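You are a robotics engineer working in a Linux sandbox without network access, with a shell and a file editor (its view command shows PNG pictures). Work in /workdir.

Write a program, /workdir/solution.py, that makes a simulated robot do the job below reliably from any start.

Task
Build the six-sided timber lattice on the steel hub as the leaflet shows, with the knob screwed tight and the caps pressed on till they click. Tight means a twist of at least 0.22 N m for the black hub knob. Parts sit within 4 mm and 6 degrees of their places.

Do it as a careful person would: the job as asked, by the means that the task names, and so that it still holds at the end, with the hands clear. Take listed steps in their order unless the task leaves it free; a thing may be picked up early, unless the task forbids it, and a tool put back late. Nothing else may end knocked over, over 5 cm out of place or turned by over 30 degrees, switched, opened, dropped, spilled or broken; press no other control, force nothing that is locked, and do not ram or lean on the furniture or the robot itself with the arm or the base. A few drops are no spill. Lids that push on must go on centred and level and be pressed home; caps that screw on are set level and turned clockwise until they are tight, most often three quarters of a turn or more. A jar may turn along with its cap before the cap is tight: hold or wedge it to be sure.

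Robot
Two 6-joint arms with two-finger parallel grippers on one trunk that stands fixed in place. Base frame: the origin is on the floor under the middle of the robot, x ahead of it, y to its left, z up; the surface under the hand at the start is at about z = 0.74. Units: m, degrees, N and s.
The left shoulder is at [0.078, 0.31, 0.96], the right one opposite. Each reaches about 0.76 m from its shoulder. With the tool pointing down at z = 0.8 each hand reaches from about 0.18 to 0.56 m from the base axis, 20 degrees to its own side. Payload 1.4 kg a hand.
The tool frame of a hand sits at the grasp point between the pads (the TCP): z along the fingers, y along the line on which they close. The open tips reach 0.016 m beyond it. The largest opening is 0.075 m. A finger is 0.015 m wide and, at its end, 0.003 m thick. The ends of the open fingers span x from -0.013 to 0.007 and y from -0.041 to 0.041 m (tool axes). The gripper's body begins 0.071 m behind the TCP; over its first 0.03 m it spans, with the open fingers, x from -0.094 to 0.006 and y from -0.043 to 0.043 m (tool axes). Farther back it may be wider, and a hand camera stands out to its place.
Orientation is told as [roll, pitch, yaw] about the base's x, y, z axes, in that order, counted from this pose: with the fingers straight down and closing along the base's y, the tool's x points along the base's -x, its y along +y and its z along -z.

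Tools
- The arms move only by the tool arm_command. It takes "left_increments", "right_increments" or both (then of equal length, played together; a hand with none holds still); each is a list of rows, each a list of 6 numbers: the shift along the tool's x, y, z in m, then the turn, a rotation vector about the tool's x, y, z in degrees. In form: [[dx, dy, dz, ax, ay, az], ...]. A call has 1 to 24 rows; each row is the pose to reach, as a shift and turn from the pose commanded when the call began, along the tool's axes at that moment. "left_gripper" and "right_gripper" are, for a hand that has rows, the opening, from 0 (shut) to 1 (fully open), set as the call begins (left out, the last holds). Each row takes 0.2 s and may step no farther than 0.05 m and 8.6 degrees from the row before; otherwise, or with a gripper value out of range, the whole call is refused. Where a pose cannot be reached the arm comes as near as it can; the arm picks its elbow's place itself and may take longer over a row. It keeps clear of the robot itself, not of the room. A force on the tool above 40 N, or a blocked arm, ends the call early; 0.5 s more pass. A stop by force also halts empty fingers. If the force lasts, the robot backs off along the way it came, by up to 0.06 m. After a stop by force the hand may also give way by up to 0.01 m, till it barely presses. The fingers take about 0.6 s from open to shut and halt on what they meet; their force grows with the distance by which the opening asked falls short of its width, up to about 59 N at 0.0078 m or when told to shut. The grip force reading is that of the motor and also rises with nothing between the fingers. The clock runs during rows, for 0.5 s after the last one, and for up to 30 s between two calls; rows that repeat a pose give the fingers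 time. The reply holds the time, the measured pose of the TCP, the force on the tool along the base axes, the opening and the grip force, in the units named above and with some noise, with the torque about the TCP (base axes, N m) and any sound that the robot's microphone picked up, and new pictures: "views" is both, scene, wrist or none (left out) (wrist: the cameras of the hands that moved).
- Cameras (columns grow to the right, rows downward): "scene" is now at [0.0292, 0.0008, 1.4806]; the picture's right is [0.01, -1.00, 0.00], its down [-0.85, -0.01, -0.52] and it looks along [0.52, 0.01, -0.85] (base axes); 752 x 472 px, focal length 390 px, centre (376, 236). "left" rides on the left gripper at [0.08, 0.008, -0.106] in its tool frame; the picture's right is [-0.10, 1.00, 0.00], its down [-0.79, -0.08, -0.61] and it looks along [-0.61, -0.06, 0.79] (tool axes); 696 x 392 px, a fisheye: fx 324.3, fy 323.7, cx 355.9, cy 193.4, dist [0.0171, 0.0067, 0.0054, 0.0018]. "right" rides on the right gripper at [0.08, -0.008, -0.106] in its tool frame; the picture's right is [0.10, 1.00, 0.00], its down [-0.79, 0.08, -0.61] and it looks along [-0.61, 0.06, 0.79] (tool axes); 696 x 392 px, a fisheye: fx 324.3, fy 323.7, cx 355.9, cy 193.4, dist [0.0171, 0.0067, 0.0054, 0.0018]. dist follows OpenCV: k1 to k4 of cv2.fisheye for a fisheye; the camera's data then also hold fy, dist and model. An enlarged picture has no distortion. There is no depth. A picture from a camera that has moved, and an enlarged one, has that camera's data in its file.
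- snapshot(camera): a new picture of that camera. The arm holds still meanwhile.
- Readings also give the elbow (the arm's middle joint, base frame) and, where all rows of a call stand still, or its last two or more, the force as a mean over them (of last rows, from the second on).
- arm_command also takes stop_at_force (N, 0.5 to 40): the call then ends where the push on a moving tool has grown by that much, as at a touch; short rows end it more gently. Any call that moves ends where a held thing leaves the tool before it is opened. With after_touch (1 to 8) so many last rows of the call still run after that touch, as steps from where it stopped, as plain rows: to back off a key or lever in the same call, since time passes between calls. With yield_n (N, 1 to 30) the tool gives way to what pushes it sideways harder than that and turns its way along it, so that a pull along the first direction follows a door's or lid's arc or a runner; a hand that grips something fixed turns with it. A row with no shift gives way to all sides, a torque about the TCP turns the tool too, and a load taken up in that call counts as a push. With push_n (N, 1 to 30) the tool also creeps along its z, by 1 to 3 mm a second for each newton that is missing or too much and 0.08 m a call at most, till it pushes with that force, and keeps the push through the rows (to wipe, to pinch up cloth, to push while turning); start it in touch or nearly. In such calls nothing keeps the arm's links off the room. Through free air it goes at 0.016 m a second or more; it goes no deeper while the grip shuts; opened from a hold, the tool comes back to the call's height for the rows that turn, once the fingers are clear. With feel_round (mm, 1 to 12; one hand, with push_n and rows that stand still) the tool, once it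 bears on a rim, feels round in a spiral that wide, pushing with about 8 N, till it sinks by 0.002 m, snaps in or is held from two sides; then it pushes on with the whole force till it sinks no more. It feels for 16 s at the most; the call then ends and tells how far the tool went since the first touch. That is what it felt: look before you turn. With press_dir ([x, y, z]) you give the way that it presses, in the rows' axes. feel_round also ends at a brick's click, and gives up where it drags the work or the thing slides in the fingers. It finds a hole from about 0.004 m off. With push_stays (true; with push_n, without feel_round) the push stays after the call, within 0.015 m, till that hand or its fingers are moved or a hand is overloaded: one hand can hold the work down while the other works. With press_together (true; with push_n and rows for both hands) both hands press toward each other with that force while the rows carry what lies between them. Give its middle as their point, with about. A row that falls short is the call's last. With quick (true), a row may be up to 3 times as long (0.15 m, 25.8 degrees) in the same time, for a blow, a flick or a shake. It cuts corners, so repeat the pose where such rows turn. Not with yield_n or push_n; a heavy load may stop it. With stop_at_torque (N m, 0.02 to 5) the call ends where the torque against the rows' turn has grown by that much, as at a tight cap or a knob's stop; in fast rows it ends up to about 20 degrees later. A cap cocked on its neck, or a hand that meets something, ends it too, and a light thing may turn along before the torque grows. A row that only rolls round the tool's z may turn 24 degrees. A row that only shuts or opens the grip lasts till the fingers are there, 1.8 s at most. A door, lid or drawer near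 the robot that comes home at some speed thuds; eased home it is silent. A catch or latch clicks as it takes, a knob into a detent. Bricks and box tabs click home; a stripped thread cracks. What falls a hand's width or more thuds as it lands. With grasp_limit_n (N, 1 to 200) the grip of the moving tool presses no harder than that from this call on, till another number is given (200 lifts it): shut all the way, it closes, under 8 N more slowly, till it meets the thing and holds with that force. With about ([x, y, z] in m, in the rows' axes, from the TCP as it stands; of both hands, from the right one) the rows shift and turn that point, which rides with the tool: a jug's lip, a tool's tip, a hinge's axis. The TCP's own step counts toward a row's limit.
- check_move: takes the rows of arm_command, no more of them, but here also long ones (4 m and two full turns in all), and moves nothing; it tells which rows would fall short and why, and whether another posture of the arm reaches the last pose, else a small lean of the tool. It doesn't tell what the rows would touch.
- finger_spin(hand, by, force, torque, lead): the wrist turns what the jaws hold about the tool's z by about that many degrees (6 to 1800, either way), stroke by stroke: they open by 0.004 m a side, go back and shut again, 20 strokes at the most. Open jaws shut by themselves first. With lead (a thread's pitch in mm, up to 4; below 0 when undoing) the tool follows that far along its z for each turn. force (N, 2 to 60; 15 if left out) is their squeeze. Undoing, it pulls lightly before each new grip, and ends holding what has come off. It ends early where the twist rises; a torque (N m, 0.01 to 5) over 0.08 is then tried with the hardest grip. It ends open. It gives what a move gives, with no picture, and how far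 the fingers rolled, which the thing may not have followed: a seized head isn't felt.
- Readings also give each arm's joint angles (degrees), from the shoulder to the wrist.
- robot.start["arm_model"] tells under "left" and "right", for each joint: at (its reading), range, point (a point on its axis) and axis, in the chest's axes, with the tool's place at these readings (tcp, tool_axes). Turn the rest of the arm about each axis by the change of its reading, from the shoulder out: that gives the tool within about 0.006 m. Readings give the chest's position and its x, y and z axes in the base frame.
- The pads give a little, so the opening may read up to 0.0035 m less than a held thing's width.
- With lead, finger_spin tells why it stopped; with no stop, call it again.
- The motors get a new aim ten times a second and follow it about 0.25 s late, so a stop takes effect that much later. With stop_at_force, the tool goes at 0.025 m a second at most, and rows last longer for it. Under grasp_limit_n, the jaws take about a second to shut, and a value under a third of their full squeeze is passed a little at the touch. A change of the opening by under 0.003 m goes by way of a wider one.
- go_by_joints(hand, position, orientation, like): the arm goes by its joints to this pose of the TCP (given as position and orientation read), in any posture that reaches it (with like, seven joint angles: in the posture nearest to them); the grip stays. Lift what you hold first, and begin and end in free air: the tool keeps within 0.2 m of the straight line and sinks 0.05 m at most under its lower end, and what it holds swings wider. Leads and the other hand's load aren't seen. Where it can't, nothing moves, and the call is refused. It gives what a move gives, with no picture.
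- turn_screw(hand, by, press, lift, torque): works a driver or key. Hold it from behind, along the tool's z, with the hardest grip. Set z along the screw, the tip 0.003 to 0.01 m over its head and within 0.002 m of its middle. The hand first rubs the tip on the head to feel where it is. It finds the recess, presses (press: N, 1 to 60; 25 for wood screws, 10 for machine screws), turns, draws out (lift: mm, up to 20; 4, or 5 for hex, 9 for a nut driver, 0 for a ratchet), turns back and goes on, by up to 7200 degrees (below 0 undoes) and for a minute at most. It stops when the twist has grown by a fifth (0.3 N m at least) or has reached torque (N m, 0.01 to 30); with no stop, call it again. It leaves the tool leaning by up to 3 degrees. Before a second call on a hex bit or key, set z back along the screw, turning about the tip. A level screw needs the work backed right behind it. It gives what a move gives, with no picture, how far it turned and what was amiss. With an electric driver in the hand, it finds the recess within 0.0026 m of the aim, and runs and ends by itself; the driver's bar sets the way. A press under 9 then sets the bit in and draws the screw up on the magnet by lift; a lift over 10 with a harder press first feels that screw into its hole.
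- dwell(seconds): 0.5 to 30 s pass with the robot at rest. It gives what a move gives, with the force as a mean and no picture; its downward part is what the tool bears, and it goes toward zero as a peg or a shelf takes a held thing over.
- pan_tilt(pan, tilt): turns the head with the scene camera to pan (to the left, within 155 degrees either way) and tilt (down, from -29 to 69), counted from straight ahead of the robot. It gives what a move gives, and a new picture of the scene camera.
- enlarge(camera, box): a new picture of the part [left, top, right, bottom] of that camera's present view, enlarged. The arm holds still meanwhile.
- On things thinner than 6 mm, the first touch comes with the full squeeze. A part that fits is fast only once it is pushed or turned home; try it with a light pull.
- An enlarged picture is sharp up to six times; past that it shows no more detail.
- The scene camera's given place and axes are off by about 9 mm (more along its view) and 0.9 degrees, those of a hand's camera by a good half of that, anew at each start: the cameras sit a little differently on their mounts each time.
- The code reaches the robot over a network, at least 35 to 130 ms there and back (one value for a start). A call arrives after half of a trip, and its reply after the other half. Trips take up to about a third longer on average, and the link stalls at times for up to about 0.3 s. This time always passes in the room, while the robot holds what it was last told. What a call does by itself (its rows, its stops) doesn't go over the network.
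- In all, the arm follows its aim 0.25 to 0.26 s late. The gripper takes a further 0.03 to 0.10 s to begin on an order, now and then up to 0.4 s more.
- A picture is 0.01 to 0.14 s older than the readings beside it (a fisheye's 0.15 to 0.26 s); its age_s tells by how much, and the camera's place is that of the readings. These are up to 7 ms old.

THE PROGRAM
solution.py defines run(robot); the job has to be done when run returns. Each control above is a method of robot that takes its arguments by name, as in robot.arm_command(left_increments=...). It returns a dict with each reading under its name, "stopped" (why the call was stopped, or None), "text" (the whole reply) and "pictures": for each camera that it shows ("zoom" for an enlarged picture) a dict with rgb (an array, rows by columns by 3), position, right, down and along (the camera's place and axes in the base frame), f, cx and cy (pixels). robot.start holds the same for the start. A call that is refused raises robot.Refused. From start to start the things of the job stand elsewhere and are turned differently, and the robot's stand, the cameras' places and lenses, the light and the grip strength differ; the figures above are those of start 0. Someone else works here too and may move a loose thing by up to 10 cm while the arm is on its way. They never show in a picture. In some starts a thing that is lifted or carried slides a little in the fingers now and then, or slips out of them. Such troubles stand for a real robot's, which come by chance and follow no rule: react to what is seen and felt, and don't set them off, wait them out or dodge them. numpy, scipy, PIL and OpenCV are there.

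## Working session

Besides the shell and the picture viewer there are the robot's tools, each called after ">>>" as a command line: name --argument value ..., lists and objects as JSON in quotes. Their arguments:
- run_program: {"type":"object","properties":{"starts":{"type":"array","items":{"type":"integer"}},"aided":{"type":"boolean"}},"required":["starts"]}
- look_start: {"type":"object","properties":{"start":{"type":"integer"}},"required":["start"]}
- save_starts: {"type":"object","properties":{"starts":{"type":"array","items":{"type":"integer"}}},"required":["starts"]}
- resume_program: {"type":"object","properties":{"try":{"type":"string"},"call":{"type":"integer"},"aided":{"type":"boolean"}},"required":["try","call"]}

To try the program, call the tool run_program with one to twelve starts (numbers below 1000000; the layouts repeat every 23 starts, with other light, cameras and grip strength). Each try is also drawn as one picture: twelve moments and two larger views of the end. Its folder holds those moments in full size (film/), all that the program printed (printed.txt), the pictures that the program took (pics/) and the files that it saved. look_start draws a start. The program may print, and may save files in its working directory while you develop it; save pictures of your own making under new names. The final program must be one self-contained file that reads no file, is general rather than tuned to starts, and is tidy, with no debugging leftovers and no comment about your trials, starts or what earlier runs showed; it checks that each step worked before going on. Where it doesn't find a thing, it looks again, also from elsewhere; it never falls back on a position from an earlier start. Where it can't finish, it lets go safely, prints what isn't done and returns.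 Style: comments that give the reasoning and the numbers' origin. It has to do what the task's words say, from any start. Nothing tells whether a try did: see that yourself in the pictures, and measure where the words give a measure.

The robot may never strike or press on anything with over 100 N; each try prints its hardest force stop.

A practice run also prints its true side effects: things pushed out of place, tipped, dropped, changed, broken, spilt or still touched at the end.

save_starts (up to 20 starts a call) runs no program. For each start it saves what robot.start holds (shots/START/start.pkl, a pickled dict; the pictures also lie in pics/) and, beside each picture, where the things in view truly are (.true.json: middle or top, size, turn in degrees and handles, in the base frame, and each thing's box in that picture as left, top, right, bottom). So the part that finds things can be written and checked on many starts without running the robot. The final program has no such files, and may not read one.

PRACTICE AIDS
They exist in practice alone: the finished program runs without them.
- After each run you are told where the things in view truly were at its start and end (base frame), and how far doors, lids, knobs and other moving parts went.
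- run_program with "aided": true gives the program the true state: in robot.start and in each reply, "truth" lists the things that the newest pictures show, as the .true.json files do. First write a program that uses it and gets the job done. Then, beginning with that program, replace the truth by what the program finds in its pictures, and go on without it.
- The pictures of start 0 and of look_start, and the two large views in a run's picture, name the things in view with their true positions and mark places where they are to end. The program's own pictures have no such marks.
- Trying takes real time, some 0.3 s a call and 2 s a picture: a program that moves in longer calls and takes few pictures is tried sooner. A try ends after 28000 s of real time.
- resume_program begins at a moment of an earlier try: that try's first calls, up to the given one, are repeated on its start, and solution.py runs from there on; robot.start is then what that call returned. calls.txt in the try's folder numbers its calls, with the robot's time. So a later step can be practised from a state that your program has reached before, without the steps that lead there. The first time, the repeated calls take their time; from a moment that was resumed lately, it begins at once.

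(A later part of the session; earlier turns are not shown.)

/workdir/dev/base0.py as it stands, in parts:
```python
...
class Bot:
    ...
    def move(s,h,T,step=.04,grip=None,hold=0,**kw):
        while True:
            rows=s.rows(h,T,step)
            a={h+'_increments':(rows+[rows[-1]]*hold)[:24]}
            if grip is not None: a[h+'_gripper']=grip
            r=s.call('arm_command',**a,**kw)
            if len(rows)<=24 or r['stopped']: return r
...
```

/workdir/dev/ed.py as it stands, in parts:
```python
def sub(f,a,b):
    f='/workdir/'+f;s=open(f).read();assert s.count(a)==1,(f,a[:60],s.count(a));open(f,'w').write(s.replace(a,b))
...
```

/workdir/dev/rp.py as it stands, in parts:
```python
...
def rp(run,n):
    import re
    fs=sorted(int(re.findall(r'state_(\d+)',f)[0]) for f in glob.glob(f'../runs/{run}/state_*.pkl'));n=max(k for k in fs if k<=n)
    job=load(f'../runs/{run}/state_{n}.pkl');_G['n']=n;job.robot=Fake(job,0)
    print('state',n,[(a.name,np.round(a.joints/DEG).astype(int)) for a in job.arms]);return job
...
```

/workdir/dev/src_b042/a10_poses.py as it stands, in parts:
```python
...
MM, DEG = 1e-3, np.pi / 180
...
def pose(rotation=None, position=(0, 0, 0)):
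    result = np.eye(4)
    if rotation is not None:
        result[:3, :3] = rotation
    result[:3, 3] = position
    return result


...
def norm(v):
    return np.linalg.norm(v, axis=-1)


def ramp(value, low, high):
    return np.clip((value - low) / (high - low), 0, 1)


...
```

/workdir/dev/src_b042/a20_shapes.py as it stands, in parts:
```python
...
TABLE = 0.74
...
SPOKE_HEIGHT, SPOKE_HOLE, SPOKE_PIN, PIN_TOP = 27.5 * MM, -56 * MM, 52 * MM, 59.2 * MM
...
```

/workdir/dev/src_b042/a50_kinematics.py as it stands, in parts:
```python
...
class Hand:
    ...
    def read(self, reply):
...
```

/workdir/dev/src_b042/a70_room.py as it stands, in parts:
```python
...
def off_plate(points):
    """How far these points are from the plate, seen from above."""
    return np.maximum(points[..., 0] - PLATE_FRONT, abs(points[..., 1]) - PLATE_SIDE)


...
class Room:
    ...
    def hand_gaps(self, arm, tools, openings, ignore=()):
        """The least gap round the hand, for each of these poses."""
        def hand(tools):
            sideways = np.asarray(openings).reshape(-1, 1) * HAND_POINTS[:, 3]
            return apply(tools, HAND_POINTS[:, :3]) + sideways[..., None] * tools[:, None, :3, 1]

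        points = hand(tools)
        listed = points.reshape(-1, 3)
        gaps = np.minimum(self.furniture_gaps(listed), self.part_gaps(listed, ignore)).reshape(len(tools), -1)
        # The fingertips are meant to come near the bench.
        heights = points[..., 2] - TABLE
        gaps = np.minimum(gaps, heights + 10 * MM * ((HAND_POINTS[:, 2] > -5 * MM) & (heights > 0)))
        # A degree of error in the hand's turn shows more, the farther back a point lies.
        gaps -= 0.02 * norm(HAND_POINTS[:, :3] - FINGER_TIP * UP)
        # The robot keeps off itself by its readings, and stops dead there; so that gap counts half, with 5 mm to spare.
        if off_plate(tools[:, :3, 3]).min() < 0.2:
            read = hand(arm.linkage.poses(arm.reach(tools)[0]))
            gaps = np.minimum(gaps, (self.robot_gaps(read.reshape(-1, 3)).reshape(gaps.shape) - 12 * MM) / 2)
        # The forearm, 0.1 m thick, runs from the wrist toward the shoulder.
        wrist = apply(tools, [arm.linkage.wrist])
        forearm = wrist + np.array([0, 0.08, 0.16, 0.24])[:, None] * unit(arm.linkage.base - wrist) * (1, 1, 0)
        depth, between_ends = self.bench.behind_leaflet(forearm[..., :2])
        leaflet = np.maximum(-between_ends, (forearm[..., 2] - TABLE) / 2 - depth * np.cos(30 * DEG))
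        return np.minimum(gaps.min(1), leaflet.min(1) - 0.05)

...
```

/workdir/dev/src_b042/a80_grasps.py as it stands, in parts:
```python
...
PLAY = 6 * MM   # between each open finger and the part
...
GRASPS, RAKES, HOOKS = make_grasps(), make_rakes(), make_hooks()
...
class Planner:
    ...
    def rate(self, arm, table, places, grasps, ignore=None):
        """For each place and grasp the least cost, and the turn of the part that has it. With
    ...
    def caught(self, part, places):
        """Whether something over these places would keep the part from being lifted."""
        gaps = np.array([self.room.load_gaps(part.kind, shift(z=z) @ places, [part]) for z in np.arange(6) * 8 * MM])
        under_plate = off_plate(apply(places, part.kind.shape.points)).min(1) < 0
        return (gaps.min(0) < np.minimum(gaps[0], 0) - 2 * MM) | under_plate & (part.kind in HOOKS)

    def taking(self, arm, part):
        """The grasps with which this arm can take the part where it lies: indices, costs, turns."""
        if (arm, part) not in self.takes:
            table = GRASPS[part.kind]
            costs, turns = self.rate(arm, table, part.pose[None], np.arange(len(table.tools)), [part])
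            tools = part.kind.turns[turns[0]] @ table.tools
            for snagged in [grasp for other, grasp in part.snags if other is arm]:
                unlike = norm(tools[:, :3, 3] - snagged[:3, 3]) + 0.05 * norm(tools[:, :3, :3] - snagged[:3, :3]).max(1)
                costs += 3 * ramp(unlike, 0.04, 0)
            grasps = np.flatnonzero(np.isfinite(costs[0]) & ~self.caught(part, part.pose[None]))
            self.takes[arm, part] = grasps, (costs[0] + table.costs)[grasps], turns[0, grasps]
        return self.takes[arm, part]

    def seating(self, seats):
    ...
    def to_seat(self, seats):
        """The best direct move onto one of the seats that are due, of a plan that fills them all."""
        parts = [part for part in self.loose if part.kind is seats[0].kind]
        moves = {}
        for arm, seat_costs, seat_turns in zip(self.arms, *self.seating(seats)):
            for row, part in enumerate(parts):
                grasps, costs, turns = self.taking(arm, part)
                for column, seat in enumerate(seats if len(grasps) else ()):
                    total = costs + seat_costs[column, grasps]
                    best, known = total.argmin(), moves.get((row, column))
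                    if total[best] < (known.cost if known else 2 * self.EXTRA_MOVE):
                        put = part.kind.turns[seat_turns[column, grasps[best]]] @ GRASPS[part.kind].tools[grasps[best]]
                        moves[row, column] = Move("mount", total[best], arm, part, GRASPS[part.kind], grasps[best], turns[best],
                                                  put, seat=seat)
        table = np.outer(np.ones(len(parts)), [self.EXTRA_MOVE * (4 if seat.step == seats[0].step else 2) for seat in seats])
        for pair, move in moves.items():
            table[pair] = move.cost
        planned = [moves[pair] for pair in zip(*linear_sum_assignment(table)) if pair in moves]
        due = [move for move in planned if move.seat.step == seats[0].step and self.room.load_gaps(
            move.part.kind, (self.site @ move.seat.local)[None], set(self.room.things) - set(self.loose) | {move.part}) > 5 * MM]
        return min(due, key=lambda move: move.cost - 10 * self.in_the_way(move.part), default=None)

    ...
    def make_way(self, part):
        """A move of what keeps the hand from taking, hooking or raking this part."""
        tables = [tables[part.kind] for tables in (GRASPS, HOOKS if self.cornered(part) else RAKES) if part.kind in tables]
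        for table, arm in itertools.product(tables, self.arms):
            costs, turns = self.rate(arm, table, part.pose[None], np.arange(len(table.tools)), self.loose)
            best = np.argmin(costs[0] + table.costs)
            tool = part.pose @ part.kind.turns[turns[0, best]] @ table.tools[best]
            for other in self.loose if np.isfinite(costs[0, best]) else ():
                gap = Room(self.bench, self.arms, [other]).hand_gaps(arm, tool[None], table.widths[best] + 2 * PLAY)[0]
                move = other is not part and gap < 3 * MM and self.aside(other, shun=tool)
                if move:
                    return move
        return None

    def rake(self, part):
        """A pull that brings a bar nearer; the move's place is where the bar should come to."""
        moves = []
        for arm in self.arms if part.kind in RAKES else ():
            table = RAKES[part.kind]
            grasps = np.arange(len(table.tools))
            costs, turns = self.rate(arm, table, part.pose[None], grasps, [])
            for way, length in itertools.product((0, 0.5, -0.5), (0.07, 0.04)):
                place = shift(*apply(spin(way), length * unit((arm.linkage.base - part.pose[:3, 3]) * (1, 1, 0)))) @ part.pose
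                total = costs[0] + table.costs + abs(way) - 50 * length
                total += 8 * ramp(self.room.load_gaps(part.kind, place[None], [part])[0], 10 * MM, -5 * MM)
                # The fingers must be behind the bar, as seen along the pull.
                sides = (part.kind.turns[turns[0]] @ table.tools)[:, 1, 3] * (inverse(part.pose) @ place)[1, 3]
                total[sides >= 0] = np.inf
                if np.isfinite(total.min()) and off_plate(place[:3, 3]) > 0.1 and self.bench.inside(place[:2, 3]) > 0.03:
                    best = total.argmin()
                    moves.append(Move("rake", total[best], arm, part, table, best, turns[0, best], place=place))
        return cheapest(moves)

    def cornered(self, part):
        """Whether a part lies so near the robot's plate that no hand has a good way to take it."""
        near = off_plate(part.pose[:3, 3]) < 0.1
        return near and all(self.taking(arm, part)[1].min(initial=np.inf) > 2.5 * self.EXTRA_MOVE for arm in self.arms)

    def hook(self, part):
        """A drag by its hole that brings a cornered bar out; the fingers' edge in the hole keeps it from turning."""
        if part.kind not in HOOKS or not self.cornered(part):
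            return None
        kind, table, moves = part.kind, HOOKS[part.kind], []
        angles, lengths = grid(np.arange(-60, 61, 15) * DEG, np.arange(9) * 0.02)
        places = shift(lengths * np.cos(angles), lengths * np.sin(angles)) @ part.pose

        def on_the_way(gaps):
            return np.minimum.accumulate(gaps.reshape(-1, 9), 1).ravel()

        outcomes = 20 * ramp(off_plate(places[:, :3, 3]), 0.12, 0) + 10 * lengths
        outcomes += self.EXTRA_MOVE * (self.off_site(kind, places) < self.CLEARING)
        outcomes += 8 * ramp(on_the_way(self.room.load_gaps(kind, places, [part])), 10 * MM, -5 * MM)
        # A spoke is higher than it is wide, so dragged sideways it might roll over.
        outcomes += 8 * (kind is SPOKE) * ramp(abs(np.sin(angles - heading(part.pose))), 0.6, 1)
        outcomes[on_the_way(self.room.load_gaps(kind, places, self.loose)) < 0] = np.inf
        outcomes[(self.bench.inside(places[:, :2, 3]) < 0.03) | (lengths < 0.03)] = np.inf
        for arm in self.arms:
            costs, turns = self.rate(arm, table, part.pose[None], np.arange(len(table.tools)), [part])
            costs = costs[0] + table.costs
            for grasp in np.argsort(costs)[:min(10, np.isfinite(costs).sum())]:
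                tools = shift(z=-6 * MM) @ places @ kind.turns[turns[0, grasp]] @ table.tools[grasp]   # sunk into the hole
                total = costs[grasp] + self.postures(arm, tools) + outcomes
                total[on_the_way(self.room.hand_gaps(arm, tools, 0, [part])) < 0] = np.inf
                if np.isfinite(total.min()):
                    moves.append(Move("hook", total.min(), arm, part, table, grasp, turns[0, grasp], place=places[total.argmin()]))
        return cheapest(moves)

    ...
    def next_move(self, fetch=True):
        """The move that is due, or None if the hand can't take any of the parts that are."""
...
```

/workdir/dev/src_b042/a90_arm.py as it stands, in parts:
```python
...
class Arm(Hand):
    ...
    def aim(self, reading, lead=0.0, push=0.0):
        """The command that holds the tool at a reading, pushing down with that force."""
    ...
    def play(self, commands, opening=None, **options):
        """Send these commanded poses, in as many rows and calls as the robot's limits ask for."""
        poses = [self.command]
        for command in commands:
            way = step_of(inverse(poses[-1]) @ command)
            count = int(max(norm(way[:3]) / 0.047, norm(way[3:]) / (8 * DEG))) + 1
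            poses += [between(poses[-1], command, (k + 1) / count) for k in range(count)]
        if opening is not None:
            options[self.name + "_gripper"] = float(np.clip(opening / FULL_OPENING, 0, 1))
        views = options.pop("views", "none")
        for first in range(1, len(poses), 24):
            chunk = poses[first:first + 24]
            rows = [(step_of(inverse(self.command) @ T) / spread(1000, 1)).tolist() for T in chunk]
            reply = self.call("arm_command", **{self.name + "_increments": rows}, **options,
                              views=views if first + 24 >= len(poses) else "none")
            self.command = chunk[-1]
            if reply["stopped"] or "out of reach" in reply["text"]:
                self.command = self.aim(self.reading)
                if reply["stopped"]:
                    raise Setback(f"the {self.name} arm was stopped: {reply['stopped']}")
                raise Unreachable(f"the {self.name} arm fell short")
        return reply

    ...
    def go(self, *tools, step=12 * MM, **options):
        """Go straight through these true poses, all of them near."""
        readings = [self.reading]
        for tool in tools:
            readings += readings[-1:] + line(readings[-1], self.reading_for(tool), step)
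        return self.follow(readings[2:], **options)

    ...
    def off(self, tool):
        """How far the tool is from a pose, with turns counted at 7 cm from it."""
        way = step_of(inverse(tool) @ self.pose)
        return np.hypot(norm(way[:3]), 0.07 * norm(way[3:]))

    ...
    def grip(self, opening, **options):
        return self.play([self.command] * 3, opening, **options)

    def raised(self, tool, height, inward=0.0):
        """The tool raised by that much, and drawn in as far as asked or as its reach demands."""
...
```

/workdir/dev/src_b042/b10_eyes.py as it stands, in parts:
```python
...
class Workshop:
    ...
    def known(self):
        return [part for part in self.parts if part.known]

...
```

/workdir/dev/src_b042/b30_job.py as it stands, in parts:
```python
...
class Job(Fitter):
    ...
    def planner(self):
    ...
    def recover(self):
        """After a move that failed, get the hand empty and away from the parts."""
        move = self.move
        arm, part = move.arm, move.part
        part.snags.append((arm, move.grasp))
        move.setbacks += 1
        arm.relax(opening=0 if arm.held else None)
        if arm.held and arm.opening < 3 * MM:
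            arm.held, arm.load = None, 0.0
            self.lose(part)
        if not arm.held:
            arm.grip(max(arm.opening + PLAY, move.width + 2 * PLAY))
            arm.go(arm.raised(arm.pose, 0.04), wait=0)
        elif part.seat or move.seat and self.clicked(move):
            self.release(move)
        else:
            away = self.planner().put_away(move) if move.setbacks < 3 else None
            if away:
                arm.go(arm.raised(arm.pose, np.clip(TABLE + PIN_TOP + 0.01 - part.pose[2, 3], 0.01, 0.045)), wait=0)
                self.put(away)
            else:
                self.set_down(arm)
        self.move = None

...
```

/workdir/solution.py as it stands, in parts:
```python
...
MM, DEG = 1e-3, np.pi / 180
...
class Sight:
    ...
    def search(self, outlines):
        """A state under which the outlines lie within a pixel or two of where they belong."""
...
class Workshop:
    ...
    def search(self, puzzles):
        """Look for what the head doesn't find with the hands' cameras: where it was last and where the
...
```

```bash
cd /workdir; cat > /tmp/e.py <<'E'
from ed import *
sub('src/a90_arm.py','''            if reply["stopped"] or "out of reach" in reply["text"]:
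                self.command = self.aim(self.reading)
''','''            if reply["stopped"] or "out of reach" in reply["text"]:
                if "left the tool" in reply["text"]:   # what has slipped out bends the arm no more
                    self.load = 0.0
                self.command = self.aim(self.reading)
''')
sub('src/b30_job.py','''            arm.grip(max(arm.opening + PLAY, move.width + 2 * PLAY))
            arm.go(arm.raised(arm.pose, 0.04), wait=0)
''','''            arm.grip(max(arm.opening + PLAY, move.width + 2 * PLAY))
            with contextlib.suppress(Unreachable):   # if the hand can't rise here, parking it finds another way
                arm.go(arm.raised(arm.pose, np.clip(TABLE + 0.2 - arm.pose[2, 3], 0, 0.04)), wait=0)
''')
sub('src/a70_room.py','''        # The robot keeps off itself by its readings, and stops dead there; so that gap counts half, with 5 mm to spare.
''','''        # The robot keeps off itself by its readings, and stops dead there, so that gap counts half.
        # To its own 7 mm come 5 by which a command leads, and 4 by which these readings may be off.
''')
sub('src/a70_room.py','- 12 * MM) / 2','- 16 * MM) / 2')
sub('src/a80_grasps.py','''    def taking(self, arm, part):
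        """The grasps with which this arm can take the part where it lies: indices, costs, turns."""
        if (arm, part) not in self.takes:
            table = GRASPS[part.kind]
            costs, turns = self.rate(arm, table, part.pose[None], np.arange(len(table.tools)), [part])
            tools = part.kind.turns[turns[0]] @ table.tools
            for snagged in [grasp for other, grasp in part.snags if other is arm]:
                unlike = norm(tools[:, :3, 3] - snagged[:3, 3]) + 0.05 * norm(tools[:, :3, :3] - snagged[:3, :3]).max(1)
                costs += 3 * ramp(unlike, 0.04, 0)
            grasps = np.flatnonzero(np.isfinite(costs[0]) & ~self.caught(part, part.pose[None]))
            self.takes[arm, part] = grasps, (costs[0] + table.costs)[grasps], turns[0, grasps]
        return self.takes[arm, part]
''','''    def options(self, arm, part, table, ignore):
        """The whole cost and the turn of each grasp where the part lies; those like one that has failed cost more."""
        (costs,), (turns,) = self.rate(arm, table, part.pose[None], np.arange(len(table.tools)), ignore)
        tools = part.kind.turns[turns] @ table.tools
        for snagged in [grasp for other, grasp in part.snags if other is arm]:
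            unlike = norm(tools[:, :3, 3] - snagged[:3, 3]) + 0.05 * norm(tools[:, :3, :3] - snagged[:3, :3]).max(1)
            costs += 3 * ramp(unlike, 0.04, 0)
        return costs + table.costs, turns

    def taking(self, arm, part):
        """The grasps with which this arm can take the part where it lies: indices, costs, turns."""
        if (arm, part) not in self.takes:
            costs, turns = self.options(arm, part, GRASPS[part.kind], [part])
            grasps = np.flatnonzero(np.isfinite(costs) & ~self.caught(part, part.pose[None]))
            self.takes[arm, part] = grasps, costs[grasps], turns[grasps]
        return self.takes[arm, part]
''')
sub('src/a80_grasps.py','''            costs, turns = self.rate(arm, table, part.pose[None], np.arange(len(table.tools)), self.loose)
            best = np.argmin(costs[0] + table.costs)
            tool = part.pose @ part.kind.turns[turns[0, best]] @ table.tools[best]
            for other in self.loose if np.isfinite(costs[0, best]) else ():
''','''            costs, turns = self.options(arm, part, table, self.loose)
            best = costs.argmin()
            tool = part.pose @ part.kind.turns[turns[best]] @ table.tools[best]
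            for other in self.loose if np.isfinite(costs[best]) else ():
''')
sub('src/a80_grasps.py','''            grasps = np.arange(len(table.tools))
            costs, turns = self.rate(arm, table, part.pose[None], grasps, [])
            for way''','''            costs, turns = self.options(arm, part, table, [])
            for way''')
sub('src/a80_grasps.py','total = costs[0] + table.costs + abs(way) - 50 * length','total = costs + abs(way) - 50 * length')
sub('src/a80_grasps.py','sides = (part.kind.turns[turns[0]] @ table.tools)','sides = (part.kind.turns[turns] @ table.tools)')
sub('src/a80_grasps.py','table, best, turns[0, best], place=place))','table, best, turns[best], place=place))')
sub('src/a80_grasps.py','''        """Whether a part lies so near the robot's plate that no hand has a good way to take it."""
        near = off_plate(part.pose[:3, 3]) < 0.1
        return near and all(self.taking(arm, part)[1].min(initial=np.inf) > 2.5 * self.EXTRA_MOVE for arm in self.arms)
''','''        """Whether a part lies so near the robot's plate that no hand has a good way to take it; after
        each failure, a way has to be better to count as good."""
        near, good = off_plate(part.pose[:3, 3]) < 0.1, max(2.5 - len(part.snags), 1) * self.EXTRA_MOVE
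        return near and all(self.taking(arm, part)[1].min(initial=np.inf) > good for arm in self.arms)
''')
sub('src/a80_grasps.py','''            costs, turns = self.rate(arm, table, part.pose[None], np.arange(len(table.tools)), [part])
            costs = costs[0] + table.costs
''','''            costs, turns = self.options(arm, part, table, [part])
''')
sub('src/a80_grasps.py','places @ kind.turns[turns[0, grasp]] @','places @ kind.turns[turns[grasp]] @')
sub('src/a80_grasps.py','table, grasp, turns[0, grasp], place=places[total.argmin()]))','table, grasp, turns[grasp], place=places[total.argmin()]))')
sub('src/a80_grasps.py','(known.cost if known else 2 * self.EXTRA_MOVE)','(known.cost if known else 1.75 * self.EXTRA_MOVE)')
E
PYTHONPATH=$PYTHONPATH:dev python3 /tmp/e.py; cat dev/mk.sh; sh dev/mk.sh; cd dev; cat t_plan.py | head -60; cat > /tmp/t4.py <<'E'
exec(open('rp.py').read())
def show(m):
    print('  ->',m and (m.action,m.part.kind.name,m.arm.name,'cost %.1f'%m.cost,m.part.pose[:2,3]*1e3,None if m.place is None else m.place[:2,3]*1e3))
for run,n in [('042_start35',k) for k in (222,280,292,352,408)]+[('042_start58',231),('042_start58',319),('042_start58',328)]:
    job=rp(run,n);job.move=None;show(job.planner().next_move())
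E
PYTHONPATH=$PYTHONPATH:. OMP_NUM_THREADS=1 python3 /tmp/t4.py | cut -c1-200; PYTHONPATH=$PYTHONPATH:. OMP_NUM_THREADS=1 python3 t_hook.py; grep "MOVE hook" ../runs/04[012]_*/log.txt | cut -c1-170
```

```text
#!/bin/sh
cd /workdir; cat src/a*.py src/b*.py dev/harness.py ${1:-dev/main.py} > solution.py; python3 -m pyflakes solution.py 2>/dev/null | head; python3 -c "compile(open('solution.py').read(),'s','exec')"
from st import *
def first(s):
    fs=sorted(int(f.split('_')[-1][:-4]) for f in glob.glob(f'../runs/022_start{s}/state_*.pkl'));job=load(f'../runs/022_start{s}/state_{fs[0]}.pkl')
    c=job.bench.corners();c=c[np.argsort(c[:,0])];return job,c[:2].mean(0)
class Moved:
    def __init__(s,b,d): s.b,s.d=b,d
    def corners(s): return s.b.corners()+s.d
    def eye(s): return s.b.eye()
    def inside(s,p): return s.b.inside(p-s.d)
    def behind_leaflet(s,p): return s.b.behind_leaflet(p-s.d)
    in_view=Bench.in_view
def combo(i,k):
    job,f0=first(i);f1=first(k)[1];d=f1-f0
    for p in job.parts: p.put(shift(*d)@p.pose,None)
    job.bench=Moved(job.bench,d);return job
def play(job,tag,only_far=False,rng=np.random.default_rng(0)):
    t0=time.time();arms,parts,bench,seats,hub=job.arms,job.parts,job.bench,job.seats,job.hub
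    site=job.site if job.site is not None else Planner(arms,bench,parts,seats).choose_site();log=[];t1=time.time();worst=idle=0
    for n in range(70):
        if all(q.part for q in seats): break
        t2=time.time();pl=Planner(arms,bench,parts,seats,site)
        if only_far and not any(pl.beyond(q.kind,q.pose) for q in pl.loose): log.append('near');break
        m=pl.next_move(idle<15);idle=0 if m and m.action=="mount" else idle+1;worst=max(worst,time.time()-t2)
        if m is None:
            kind=[q for q in seats if not q.part][0].kind
            bad=[q for q in pl.loose if q.kind.upright is kind] if pl.hub_in_place() else [hub]
            q=bad[0];a=min(arms,key=lambda a:norm(a.linkage.base[:2]-q.pose[:2,3]));d=q.pose[:2,3]-a.linkage.base[:2]
            log.append('!!%s r%.2f a%d n%s'%(q.kind.name,norm(d),wrap(heading(q.pose)-np.arctan2(d[1],d[0]))/DEG,[len(pl.taking(a,q)[0]) for a in arms]));break
        tilt=np.arccos(np.clip(-m.grasp[2,2],-1,1))/DEG
        log.append('%s%s%s%d%s'%(m.part.kind.name[0],m.arm.name[0].upper(),dict(mount='',carry='>',rake='~',sweep='SW',drag='DR',hook='HK')[m.action],round(m.cost),'/%d'%round(tilt) if tilt>30 else ''))
        if m.action=='mount': m.seat.part,m.part.seat=m.part,m.seat;m.part.put(m.seat.local@m.turn,hub)
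        elif m.action=='sweep':
            q=m.push[0];r=lambda T:min(norm(a.linkage.base[:2]-T[:2,3]) for a in arms)*1e3
            log[-1]+='(%s%d>%d)'%(q.kind.name[0],r(q.pose),r(m.push[3]));q.put(m.push[3]@flat(*rng.normal(size=3)*(.005,.005,.1)),None)
        elif m.action=='drag': hub.put(shift(*(m.place-m.part.pose)[:2,3])@hub.pose,None);site=hub.pose
        else:
            T=m.place@m.turn
            if lean_of(T)>.2:
                U=T@m.part.kind.tipping;m.part.kind=m.part.kind.upright if lean_of(U)<.8 else CAP_ON_SIDE;T=flat(*T[:2,3],heading(T) if m.part.kind is not CAP_ON_SIDE else np.arctan2(U[1,2],U[0,2]),TABLE);log[-1]+='roll'
            m.part.put(T,None)
        if m.part is hub: site=hub.pose
        if os.environ.get('V'): print(log[-1],parts.index(m.part),m.part.pose[:2,3]*1e3,[(parts.index(p),p.kind.name,p.pose[:2,3]*1e3) for p in pl.loose if pl.beyond(p.kind,p.pose)],'%.1f'%(time.time()-t2),flush=True)
        if only_far and n>12: break
    print(tag,np.round(site[:2,3]*100).astype(int),len(log),'t%.0f+%.0f/%.0f'%(t1-t0,time.time()-t1,worst),*log,flush=True)
if sys.argv[1]=='far':
    for i in range(12):
        for k in range(12):
            job=combo(i,k);pl=Planner(job.arms,job.bench,job.parts,job.seats);far=[p for p in pl.loose if pl.beyond(p.kind,p.pose)]
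            if far: print('%d,%d'%(i,k),' '.join('%s%d'%(p.kind.name[0],min(norm(a.linkage.base[:2]-p.pose[:2,3]) for a in job.arms)*1e3) for p in far),end=' | ')
        print()
elif sys.argv[1]!='none':
    for a in sys.argv[2:]: play(combo(*map(int,a.split(','))),a,sys.argv[1]=='f')
state 222 [('left', array([ 49,  47,  76,  29,  70, -28])), ('right', array([-76,  12,  87,  82,  92, -13]))]
  -> ('hook', 'spoke', 'left', 'cost 6.5', array([182.9, 350.8]), array([262.9, 212.3]))
state 280 [('left', array([51, 43, 80, 62, 89, 29])), ('right', array([-76,  12,  87,  82,  92, -13]))]
  -> ('hook', 'spoke', 'left', 'cost 6.3', array([184.2, 352.4]), array([264.2, 213.8]))
state 292 [('left', array([-73,  13,  86,  86,  90, -14])), ('right', array([  0, -28, 143,  62, 105,  73]))]
  -> ('hook', 'spoke', 'left', 'cost 6.4', array([183.6, 351.6]), array([263.6, 213.0]))
state 352 [('left', array([50, 33, 79, 57, 94, 18])), ('right', array([-76,  12,  87,  82,  92, -13]))]
  -> ('hook', 'lath', 'right', 'cost 10.4', array([ 192.7, -338.2]), array([ 279.3, -388.2]))
state 408 [('left', array([-73,  13,  85,  86,  90, -14])), ('right', array([-14, -10, 132,  45,  90,  -3]))]
  -> ('hook', 'spoke', 'left', 'cost 6.5', array([183.0, 350.9]), array([263.0, 212.3]))
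state 231 [('left', array([ 51,  25, 108,  45,  93,  30])), ('right', array([-75,  13,  85,  83,  92, -12]))]
  -> ('hook', 'spoke', 'left', 'cost 8.7', array([177.3, 354.3]), array([248.0, 283.6]))
state 319 [('left', array([42, 51, 64, 47, 98, 20])), ('right', array([-75,  13,  85,  83,  92, -12]))]
  -> ('hook', 'spoke', 'left', 'cost 8.6', array([177.6, 354.3]), array([248.3, 283.6]))
state 328 [('left', array([-72,  13,  86,  86,  90, -12])), ('right', array([-75,  13,  85,  83,  92, -12]))]
  -> ('hook', 'spoke', 'left', 'cost 8.6', array([177.6, 354.2]), array([248.4, 283.5]))
116 s take[10, 0] l n10 c3.8 yaw-8 tilt30 y296 rd+2 | l take[0, 0] r n20 c2.9 yaw-3 tilt12 y-419 rd+2 | l take[0, 0] r n25 c3.0 yaw7 tilt12 y-164 rd+3 | s take[12, 0] l n10 c3.8 yaw-6 tilt30 y295 rd+2 | l take[0, 0] r n18 c3.1 yaw11 tilt12 y22 rd+3
118 s take[0, 0] l n15 c3.3 yaw6 tilt22 y296 rd+1 | l take[0, 0] r n15 c3.0 yaw-3 tilt12 y-419 rd+3 | l take[0, 0] r n21 c3.0 yaw7 tilt12 y-164 rd-1 | s take[0, 0] l n15 c3.3 yaw8 tilt22 y295 rd+1 | l take[0, 0] l n17 c3.0 yaw-3 tilt12 y22 rd+5
120 s take[2, 0] l n16 c3.3 yaw6 tilt22 y296 rd+5 | l take[0, 0] r n12 c3.3 yaw11 tilt22 y-274 rd+0 | l take[0, 0] r n25 c2.9 yaw7 tilt12 y-164 rd+2 | s take[2, 0] l n16 c3.3 yaw-6 tilt22 y295 rd+5 | l take[0, 0] r n18 c3.0 yaw11 tilt12 y22 rd+6
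122 s take[3, 0] l n10 c3.8 yaw-8 tilt30 y296 rd-1 | l take[0, 0] r n20 c2.9 yaw-18 tilt12 y-418 rd+9 | l take[0, 0] r n27 c3.0 yaw7 tilt12 y-164 rd+5 | s take[5, 0] l n10 c3.8 yaw-6 tilt30 y295 rd-1 | l take[0, 0] r n15 c3.2 yaw-3 tilt12 y22 rd+2
124 s take[0, 0] l n12 c3.8 yaw6 tilt30 y296 rd+0 | l take[0, 0] r n12 c3.4 yaw-3 tilt22 y-419 rd-2 | l take[0, 0] r n19 c3.0 yaw-6 tilt12 y-163 rd-1 | s take[0, 0] l n12 c3.8 yaw8 tilt30 y295 rd+0 | l take[0, 0] l n16 c3.0 yaw-3 tilt12 y22 rd+6
126 s take[0, 0] l n11 c4.1 yaw6 tilt22 y296 rd-3 | l take[0, 0] r n7 c3.8 yaw11 tilt30 y-274 rd-6 | l take[0, 0] r n19 c3.3 yaw-6 tilt22 y-307 rd-8 | s take[0, 0] l n11 c4.2 yaw8 tilt22 y295 rd-3 | l take[0, 0] l n10 c3.5 yaw-3 tilt22 y22 rd+0
../runs/040_start12/log.txt:[760] MOVE hook lath 13 right to [ 261.1 -342.2] from [ 186.3 -343.7  740.0] lean 0 tilt 30 at [72.9 -1.4 29.7] w 0 cost 2.9 t 1753.6
../runs/040_start13/log.txt:[522] MOVE hook lath 13 right to [ 259.7 -308.9] from [ 191.2 -233.3  740.0] lean 0 tilt 22 at [-72.5  -0.1  29.9] w 0 cost 1.8 t 1099.1
../runs/041_start12/log.txt:[71] MOVE hook spoke 6 left to [259.9 219.2] from [179.9 357.7 740.0] lean 0 tilt 22 at [-56.0  -0.1  46.8] w 0 cost 6.4 t 177.9
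../runs/041_start13/log.txt:[44] MOVE hook spoke 1 left to [283.0 238.8] from [226.4 295.4 740.0] lean 0 tilt 12 at [-56.0  -1.7  46.5] w 0 cost 1.0 t 74.1
../runs/041_start17/log.txt:[43] MOVE hook spoke 2 left to [228.5 223.0] from [208.5 257.6 740.0] lean 0 tilt 22 at [-56.0   0.1  46.8] w 0 cost 8.7 t 74.8
../runs/042_start35/log.txt:[352] MOVE hook lath 13 right to [ 279.3 -388.2] from [ 192.7 -338.2  747.1] lean 1 tilt 21 at [72.5 -0.1 29.9] w 0 cost 9.7 t 897.7
../runs/042_start35/log.txt:[408] MOVE hook spoke 6 left to [263.0 212.3] from [183.0 350.9 740.0] lean 0 tilt 22 at [-56.0  -0.1  46.8] w 0 cost 5.4 t 1051.3
../runs/042_start36/log.txt:[515] MOVE hook lath 13 right to [ 280.5 -322.5] from [ 195.7 -237.7  740.0] lean 0 tilt 22 at [-72.5  -0.1  29.9] w 0 cost 1.7 t 1068.5
../runs/042_start58/log.txt:[683] MOVE hook lath 13 right to [ 278.0 -370.8] from [ 181.4 -344.9  740.0] lean 0 tilt 30 at [72.5 -1.5 29.7] w 0 cost 2.1 t 1501.0
```

```bash
cd /workdir; for s in 35 36 37 38 39 40 42 43 44 45 58; do echo == $s; grep -E "ROUND step (3|4|5|6|None)" runs/042_start$s/log.txt | awk '{k=$4; a[k]=$0} END{print a[3];print a[4];print a[5];print a[6];print a["None"]}' | sed 's/.*ROUND step//; s/missing \[\]//' | cut -c1-110; done; grep -n "PIN_CIRCLE\|SPOKE_HOLE =\|SPOKE_HOLE,\|SPOKE_CIRCLE" src/a20_shapes.py; sed -n '/^def hub_shape/,/^def /p' src/a20_shapes.py
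```

```text
== 35
 3  hub [371.1 -59.7  40.0] skews [ 0.2 -0.5 -1.1 -0.7 -1.0 -0.8]
 4  hub [371.3 -60.3  38.7] skews [1.6 1.4 0.7 0.7 1.0 1.4]
 5  hub [371.3 -60.2  38.3] skews [1.8 1.7 0.9 1.0 1.3 1.7]
 6  hub [371.2 -60.4  38.3] skews [1.9 1.5 1.0 1.0 1.3 1.8]
 None  hub [371.0 -60.6  38.1] skews [1.8 1.8 1.2 1.0 1.1 1.4]
== 36
 3  hub [370.2 -39.9 -20.2] skews [-0.8 -0.7 -0.9 -1.2 -0.9 -0.7]
 4  hub [370.3 -39.9 -21.1] skews [0.5 1.0 0.6 0.5 0.7 0.7]
 5  hub [370.2 -39.7 -21.3] skews [0.8 1.2 1.1 1.0 0.9 1.1]
 6  hub [370.2 -39.7 -21.4] skews [0.8 1.3 1.1 1.1 1.0 1.3]
 None  hub [369.8 -39.4 -21.5] skews [0.8 1.3 1.1 1.6 1.0 1.0]
== 37
 3  hub [419.0  23.0  20.2] skews [-0.5 -0.8 -1.5 -0.8 -1.0 -1.1]
 4  hub [418.3  23.4  17.3] skews [1.1 0.9 0.4 1.2 0.9 0.3]
 5  hub [418.1  23.4  16.9] skews [1.4 1.4 0.7 1.5 1.1 0.8]
 6  hub [418.1  23.9  17.1] skews [1.4 0.9 0.9 1.7 1.2 1.0]
 None  hub [417.9  24.0  17.1] skews [1.4 1.2 0.9 1.5 1.0 0.9]
== 38
 3  hub [374.3  41.1  79.9] skews [-0.3 -0.9 -1.1 -1.0 -0.7 -0.3]
 4  hub [373.9  41.5  78.9] skews [1.1 0.5 0.9 1.0 1.1 1.3]
 5  hub [375.4  43.9  78.8] skews [0.8 0.9 1.1 1.3 1.4 1.6]
 6  hub [376.3  43.9  78.0] skews [1.0 0.8 1.0 1.3 1.2 1.2]
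 None  hub [376.0  43.9  78.1] skews [1.0 0.7 1.0 1.2 1.2 1.4]
== 39
 3  hub [370.3   0.9  -9.8] skews [-0.3 -0.7 -0.5 -0.8 -0.6 -1.0]
 4  hub [370.0   1.0 -10.9] skews [0.9 0.4 1.0 0.9 1.4 0.9]
 5  hub [372.8   0.3 -12.5] skews [1.1 1.1 1.2 1.4 1.6 1.3]
 6  hub [372.9   0.4 -12.6] skews [1.1 1.3 1.4 1.3 1.7 1.6]
 None  hub [372.7   0.5 -12.7] skews [1.1 1.6 1.4 1.6 1.3 1.4]
== 40
 3  hub [370.3 -18.4  50.4] skews [-0.6 -0.7 -0.9 -0.7 -0.4 -0.5]
 4  hub [370.4 -18.5  49.0] skews [1.3 1.2 1.2 0.8 1.2 1.4]
 5  hub [370.5 -18.3  48.8] skews [1.6 1.6 1.4 1.1 1.4 1.7]
 6  hub [370.5 -18.2  48.7] skews [1.8 1.6 1.6 1.1 1.5 1.8]
 None  hub [370.4 -18.1  48.7] skews [1.7 1.6 1.7 1.3 1.5 1.8]
== 42
 3  hub [373.8  -0.8  39.9] skews [-0.9 -0.3 -1.0 -1.0 -0.9 -0.4]
 4  hub [373.3  -0.8  38.7] skews [0.8 1.2 0.6 1.4 1.3 1.1]
 5  hub [373.2  -0.5  38.4] skews [1.2 1.3 0.9 1.4 1.7 1.3]
 6  hub [373.1  -0.6  38.5] skews [1.2 1.1 1.0 1.4 1.7 1.4]
 None  hub [372.9  -0.6  38.4] skews [1.4 1.2 1.1 1.1 1.3 1.4]
== 43
 3  hub [371.3  39.4  20.1] skews [-0.9 -1.1 -0.8 -0.9 -1.3 -0.7]
 4  hub [371.0  39.6  19.4] skews [ 0.2 -0.1  0.5  0.6 -0.1  0.5]
 5  hub [371.0  39.6  19.3] skews [0.4 0.1 0.7 0.8 0.0 0.5]
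 6  hub [370.8  39.7  19.5] skews [ 0.3 -0.0  0.8  0.2  0.1  0.5]
 None  hub [371.0  40.0  19.6] skews [ 0.6  0.1  0.7  0.1 -0.0  0.2]
== 44
 3  hub [373.7  41.7  20.0] skews [-0.7 -0.7 -1.1 -0.8 -0.8 -0.9]
 4  hub [373.6  41.9  19.0] skews [0.9 0.7 0.5 1.1 0.6 0.7]
 5  hub [373.3  42.1  18.7] skews [1.3 1.1 0.7 1.4 1.0 1.1]
 6  hub [373.1  42.5  18.4] skews [1.3 0.9 1.0 1.3 1.2 1.2]
 None  hub [373.2  42.8  18.4] skews [1.6 1.1 1.1 1.2 1.1 1.2]
== 45
 3  hub [369.8   0.0  39.7] skews [ 0.3 -1.1 -1.3 -0.8 -0.8 -0.8]
 4  hub [369.4  -0.1  38.6] skews [1.5 0.0 0.8 1.4 0.8 0.8]
 5  hub [369.5   0.1  38.4] skews [0.8 0.5 0.9 1.5 1.1 1.0]
 6  hub [369.5   0.1  38.4] skews [0.8 0.3 1.0 1.5 1.0 1.0]
 None  hub [369.2  -0.0  38.4] skews [0.8 0.3 1.0 1.4 0.9 1.1]
== 58
 3  hub [370.9 -19.2  40.1] skews [-0.8 -0.9 -0.6 -0.4 -1.0 -0.5]
 4  hub [371.5 -19.4  38.9] skews [1.0 1.2 1.1 0.5 0.1 1.1]
 5  hub [371.6 -19.2  38.8] skews [1.2 1.4 0.8 0.7 0.7 1.1]
 6  hub [371.6 -19.2  38.9] skews [1.4 1.3 0.9 0.5 0.4 1.1]
 None  hub [371.4 -19.5  38.7] skews [1.4 1.5 1.0 0.6 0.5 0.8]
132:SPOKE_HEIGHT, SPOKE_HOLE, SPOKE_PIN, PIN_TOP = 27.5 * MM, -56 * MM, 52 * MM, 59.2 * MM
136:SPOKE_CIRCLE = PEG_CIRCLE - SPOKE_HOLE                # the mounted spokes' middles
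137:PIN_CIRCLE = SPOKE_CIRCLE + SPOKE_PIN
177:    shape.ring(SPOKE_HOLE, 0, 4.45 * MM, top - 0.5 * MM, (-1, 0.9), (0, 1), 1.2, 24)
def hub_shape():
    shape, disc, wedge = Shape(), 7.3 * MM, 16.2 * MM
    shape.rod(0, 0, HUB_RADIUS, 0, disc, count=2)
    shape.ring(0, 0, 49.8 * MM, disc, (1, 0), (0, 1), 1, 120)
    shape.toned = False
    shape.rod(0, 0, 9 * MM, disc, PEG_TOP, 0.7)
    shape.ring(0, 0, 9 * MM, PEG_TOP, (1, 0), (0, 1), 1, 28)
    shape.pin(0, 0, PEG_TOP, STUD_TOP, 1 * MM)
    outline = MM * np.array([(26.7, -1.9, 0), (47.05, -13.65, 0), (47.05, 13.65, 0), (26.7, 1.9, 0)])
    for angle in np.arange(6) * 60 * DEG:
        shape.pin(*apply(spin(angle), PEG_CIRCLE * X)[:2], 12 * MM, PEG_TOP, 1.25 * MM, 0.7, 4)
        corners = apply(spin(angle + 30 * DEG), outline)
        shape.prism(corners[:, :2], disc, wedge)
        for a, b in zip(corners, np.roll(corners, -1, 0)):
            shape.line(a + wedge * UP, b + wedge * UP, UP, unit(np.cross(b - a, UP)))
    return shape.done()


def spoke_shape():
```

```bash
cd /workdir; cat > /tmp/sk.py <<'E'
import glob,re,numpy as np,collections
R=collections.defaultdict(list)
for f in sorted(glob.glob('runs/0*_start*/log.txt')):
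    a={}
    for l in open(f):
        m=re.search(r'ROUND step (\w+).*hub \[(.*?)\] skews \[(.*?)\]',l)
        if m: a[m[1]]=np.array(m[2].split(),float),np.array(m[3].split(),float)
    if all(k in a and len(a[k][1])==6 for k in('3','5')):
        b=re.search(r'shift\(SPOKE_HOLE\) @ spin\((.*?) \* DEG',open(f[:-7]+'solution.py').read())
        R[f[5:8],b and b[1]].append((a['3'][1],a['5'][1],a['5'][0][2]-a['3'][0][2]))
for k,v in R.items():
    x,y,h=map(np.array,zip(*v));dx=x-x.mean(1,keepdims=True);dy=y-y.mean(1,keepdims=True)
    print(k,len(v),'before %.2f after %.2f sd(means) %.2f max %.1f hub %.2f within-slope %.2f'%(x.mean(),y.mean(),y.mean(1).std(),y.max(),np.median(h),(dx*dy).sum()/(dx*dx).sum()))
E
python3 /tmp/sk.py; sed -n 126,140p src/a20_shapes.py; cat dev/main.py; sed -n '/^def begin/,$p' dev/harness.py; grep -E "MOVE|ROUND" runs/042_start40/log.txt | cut -c1-120 | head -24
```

```text
('022', None) 4 before 0.07 after 1.44 sd(means) 0.31 max 1.9 hub -1.40 within-slope 0.71
('026', '-0.9') 12 before -0.82 after 0.97 sd(means) 0.48 max 2.0 hub -1.35 within-slope 0.55
('033', '-0.9') 12 before -0.84 after 1.15 sd(means) 0.28 max 2.0 hub -1.50 within-slope 0.27
('034', '-0.9') 12 before -0.85 after 1.32 sd(means) 0.18 max 2.0 hub -1.60 within-slope 0.46
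('035', '-0.9') 11 before -0.90 after 1.18 sd(means) 0.23 max 2.1 hub -1.80 within-slope 0.36
('036', '-0.9') 12 before -0.85 after 1.27 sd(means) 0.29 max 2.0 hub -1.65 within-slope 0.25
('040', '-0.9') 4 before -0.78 after 1.21 sd(means) 0.20 max 1.9 hub -1.60 within-slope 0.23
('042', '-0.9') 11 before -0.77 after 1.12 sd(means) 0.27 max 1.8 hub -1.30 within-slope 0.28
# lies in the middle of its underside, with x along it.
# ----------------------------------------------------------------------------

TABLE = 0.74
PIN_RADIUS = 4 * MM                                   # pegs, stud and pins alike
HUB_RADIUS, PEG_CIRCLE, PEG_TOP, STUD_TOP = 50 * MM, 37 * MM, 23.4 * MM, 40.3 * MM
SPOKE_HEIGHT, SPOKE_HOLE, SPOKE_PIN, PIN_TOP = 27.5 * MM, -56 * MM, 52 * MM, 59.2 * MM
LATH_HEIGHT, LATH_HOLE, LATH_END, LATH_SIDE = 10.6 * MM, 72.5 * MM, 86.4 * MM, 12 * MM
CAP_HEIGHT, CAP_SEAT = 14.8 * MM, 51 * MM             # the latter: a cap's rim over the bench
KNOB_HEIGHT = 24 * MM
SPOKE_CIRCLE = PEG_CIRCLE - SPOKE_HOLE                # the mounted spokes' middles
PIN_CIRCLE = SPOKE_CIRCLE + SPOKE_PIN
LATTICE_RADIUS = 165 * MM


def run(robot):
    whole(begin(robot))
def begin(robot,state=None):
    _G['robot']=robot
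    if not state: return Job(robot)
    job=load(state);_G['n']=int(state.split('_')[-1][:-4])
    robot.start.setdefault('pictures',{}).update(pickle.load(open('/workdir/shots/0/start.pkl','rb'))['pictures']);_G['t']=0
    return job
class Halt(Exception): pass
def whole(job):
    try:
        try: job.build()
        finally: dump(job,'state_%d.pkl'%_G['n']);job.leave()
    except Halt: pass
    except Exception: say(traceback.format_exc());print(traceback.format_exc()[-200:])
    import resource
    print('calls',_G['n'],'t',_G.get('t'),'cpu %.0f'%time.process_time(),'MB',resource.getrusage(0).ru_maxrss//1024,'seated',len(job.lattice())-1,'skews',skews(job),job.faults()[:3])
    for q in job.seats:
        if q.part: say('END',q.kind.name,q.number,mmdeg(inverse(q.local)@q.part.local),q.part.pose[:3,3]*1e3)
[40] ROUND step 2 missing [] hub [473.2 -75.5  26.0] skews []
[40] MOVE carry lath 12 right to [ 397.8 -392.9] from [ 288.9 -155.8  740.0] lean 0 tilt 0 at [ 0.0  0.0 17.5] w 24 cost
[51] MOVE carry cap 19 right to [ 326.9 -229.1] from [349.5 -10.6 740.0] lean 0 tilt 0 at [ 0.0  0.0 18.5] w 19 cost 1.1
[61] MOVE carry hub 0 right to [370.0 -20.0] from [473.2 -76.5 740.0] lean 0 tilt 12 at [-2.3  0.0 42.4] w 8 cost 0.2 t 
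[71] MOVE mount spoke 6 left seat 3 from [316.9 138.0 740.0] lean 0 tilt 0 at [-15.0   0.0  24.0] w 22 cost 0.4 t 136.1
[94] MOVE mount spoke 1 left seat 1 from [316.2 303.3 740.0] lean 0 tilt 0 at [ 0.0  0.0 24.0] w 22 cost 0.7 t 187.3
[113] MOVE mount spoke 4 left seat 5 from [296.1 462.4 740.0] lean 0 tilt 12 at [-17.3   0.0  25.0] w 22 cost 0.8 t 235.
[133] MOVE mount spoke 2 left seat 0 from [264.6 282.4 740.0] lean 0 tilt 12 at [-12.7   0.0  25.0] w 22 cost 0.9 t 276.
[154] MOVE mount spoke 5 left seat 4 from [664.3 275.6 740.0] lean 0 tilt 36 at [-21.5   0.0  24.8] w 22 cost 1.5 t 323.
[177] MOVE carry spoke 3 left to [317.9 289.4] from [204.0 257.8 740.0] lean 0 tilt 12 at [51.6  2.3 49.0] w 8 cost 5.2 
[188] MOVE mount spoke 3 left seat 2 from [317.3 289.5 740.0] lean 0 tilt 0 at [ 0.0  0.0 24.0] w 22 cost 0.4 t 404.1
[208] ROUND step 3 missing [] hub [370.3 -18.4  50.4] skews [-0.6 -0.7 -0.9 -0.7 -0.4 -0.5]
[208] MOVE mount knob 7 right seat 0 from [ 377.6 -485.3  740.0] lean 0 tilt 0 at [-3.0  0.0 24.0] w 41 cost 0.3 t 448.7
[230] MOVE screw knob 7 left seat 0 from [370.7 -16.7 776.4] lean 1 tilt 1 at [ 1.5 -2.6 24.0] w 41 cost 0.0 t 491.9
[404] ROUND step 4 missing [] hub [370.4 -18.5  49.0] skews [1.3 1.2 1.2 0.8 1.2 1.4]
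[404] MOVE mount lath 12 right seat 4 from [ 398.0 -393.3  740.0] lean 0 tilt 12 at [-2.3  0.0 18.5] w 24 cost 0.3 t 818
[420] MOVE mount lath 9 right seat 2 from [ 325.8 -571.0  740.0] lean 0 tilt 24 at [ 4.5 -0.0 18.8] w 24 cost 1.0 t 852.
[438] MOVE mount lath 11 right seat 0 from [ 548.6 -375.9  740.0] lean 0 tilt 24 at [ 4.5 -0.0 18.8] w 24 cost 1.8 t 892
[465] ROUND step 5 missing [] hub [370.5 -18.3  48.8] skews [1.6 1.6 1.4 1.1 1.4 1.7]
[465] MOVE mount lath 8 right seat 1 from [ 380.9 -304.8  740.0] lean 0 tilt 0 at [ 0.0  0.0 17.5] w 24 cost 0.2 t 951.3
[485] MOVE mount lath 10 right seat 3 from [ 258.4 -307.9  740.0] lean 0 tilt 12 at [ 2.3  0.0 18.5] w 24 cost 0.7 t 991
[505] MOVE mount lath 13 right seat 5 from [ 191.5 -383.8  740.0] lean 0 tilt 30 at [-50.5   0.0  18.6] w 24 cost 7.5 t 
[531] ROUND step 6 missing [] hub [370.5 -18.2  48.7] skews [1.8 1.6 1.6 1.1 1.5 1.8]
[531] MOVE mount cap 19 right seat 4 from [ 327.0 -229.8  740.0] lean 0 tilt 0 at [ 0.0  0.0 18.5] w 19 cost 1.3 t 1092.
```

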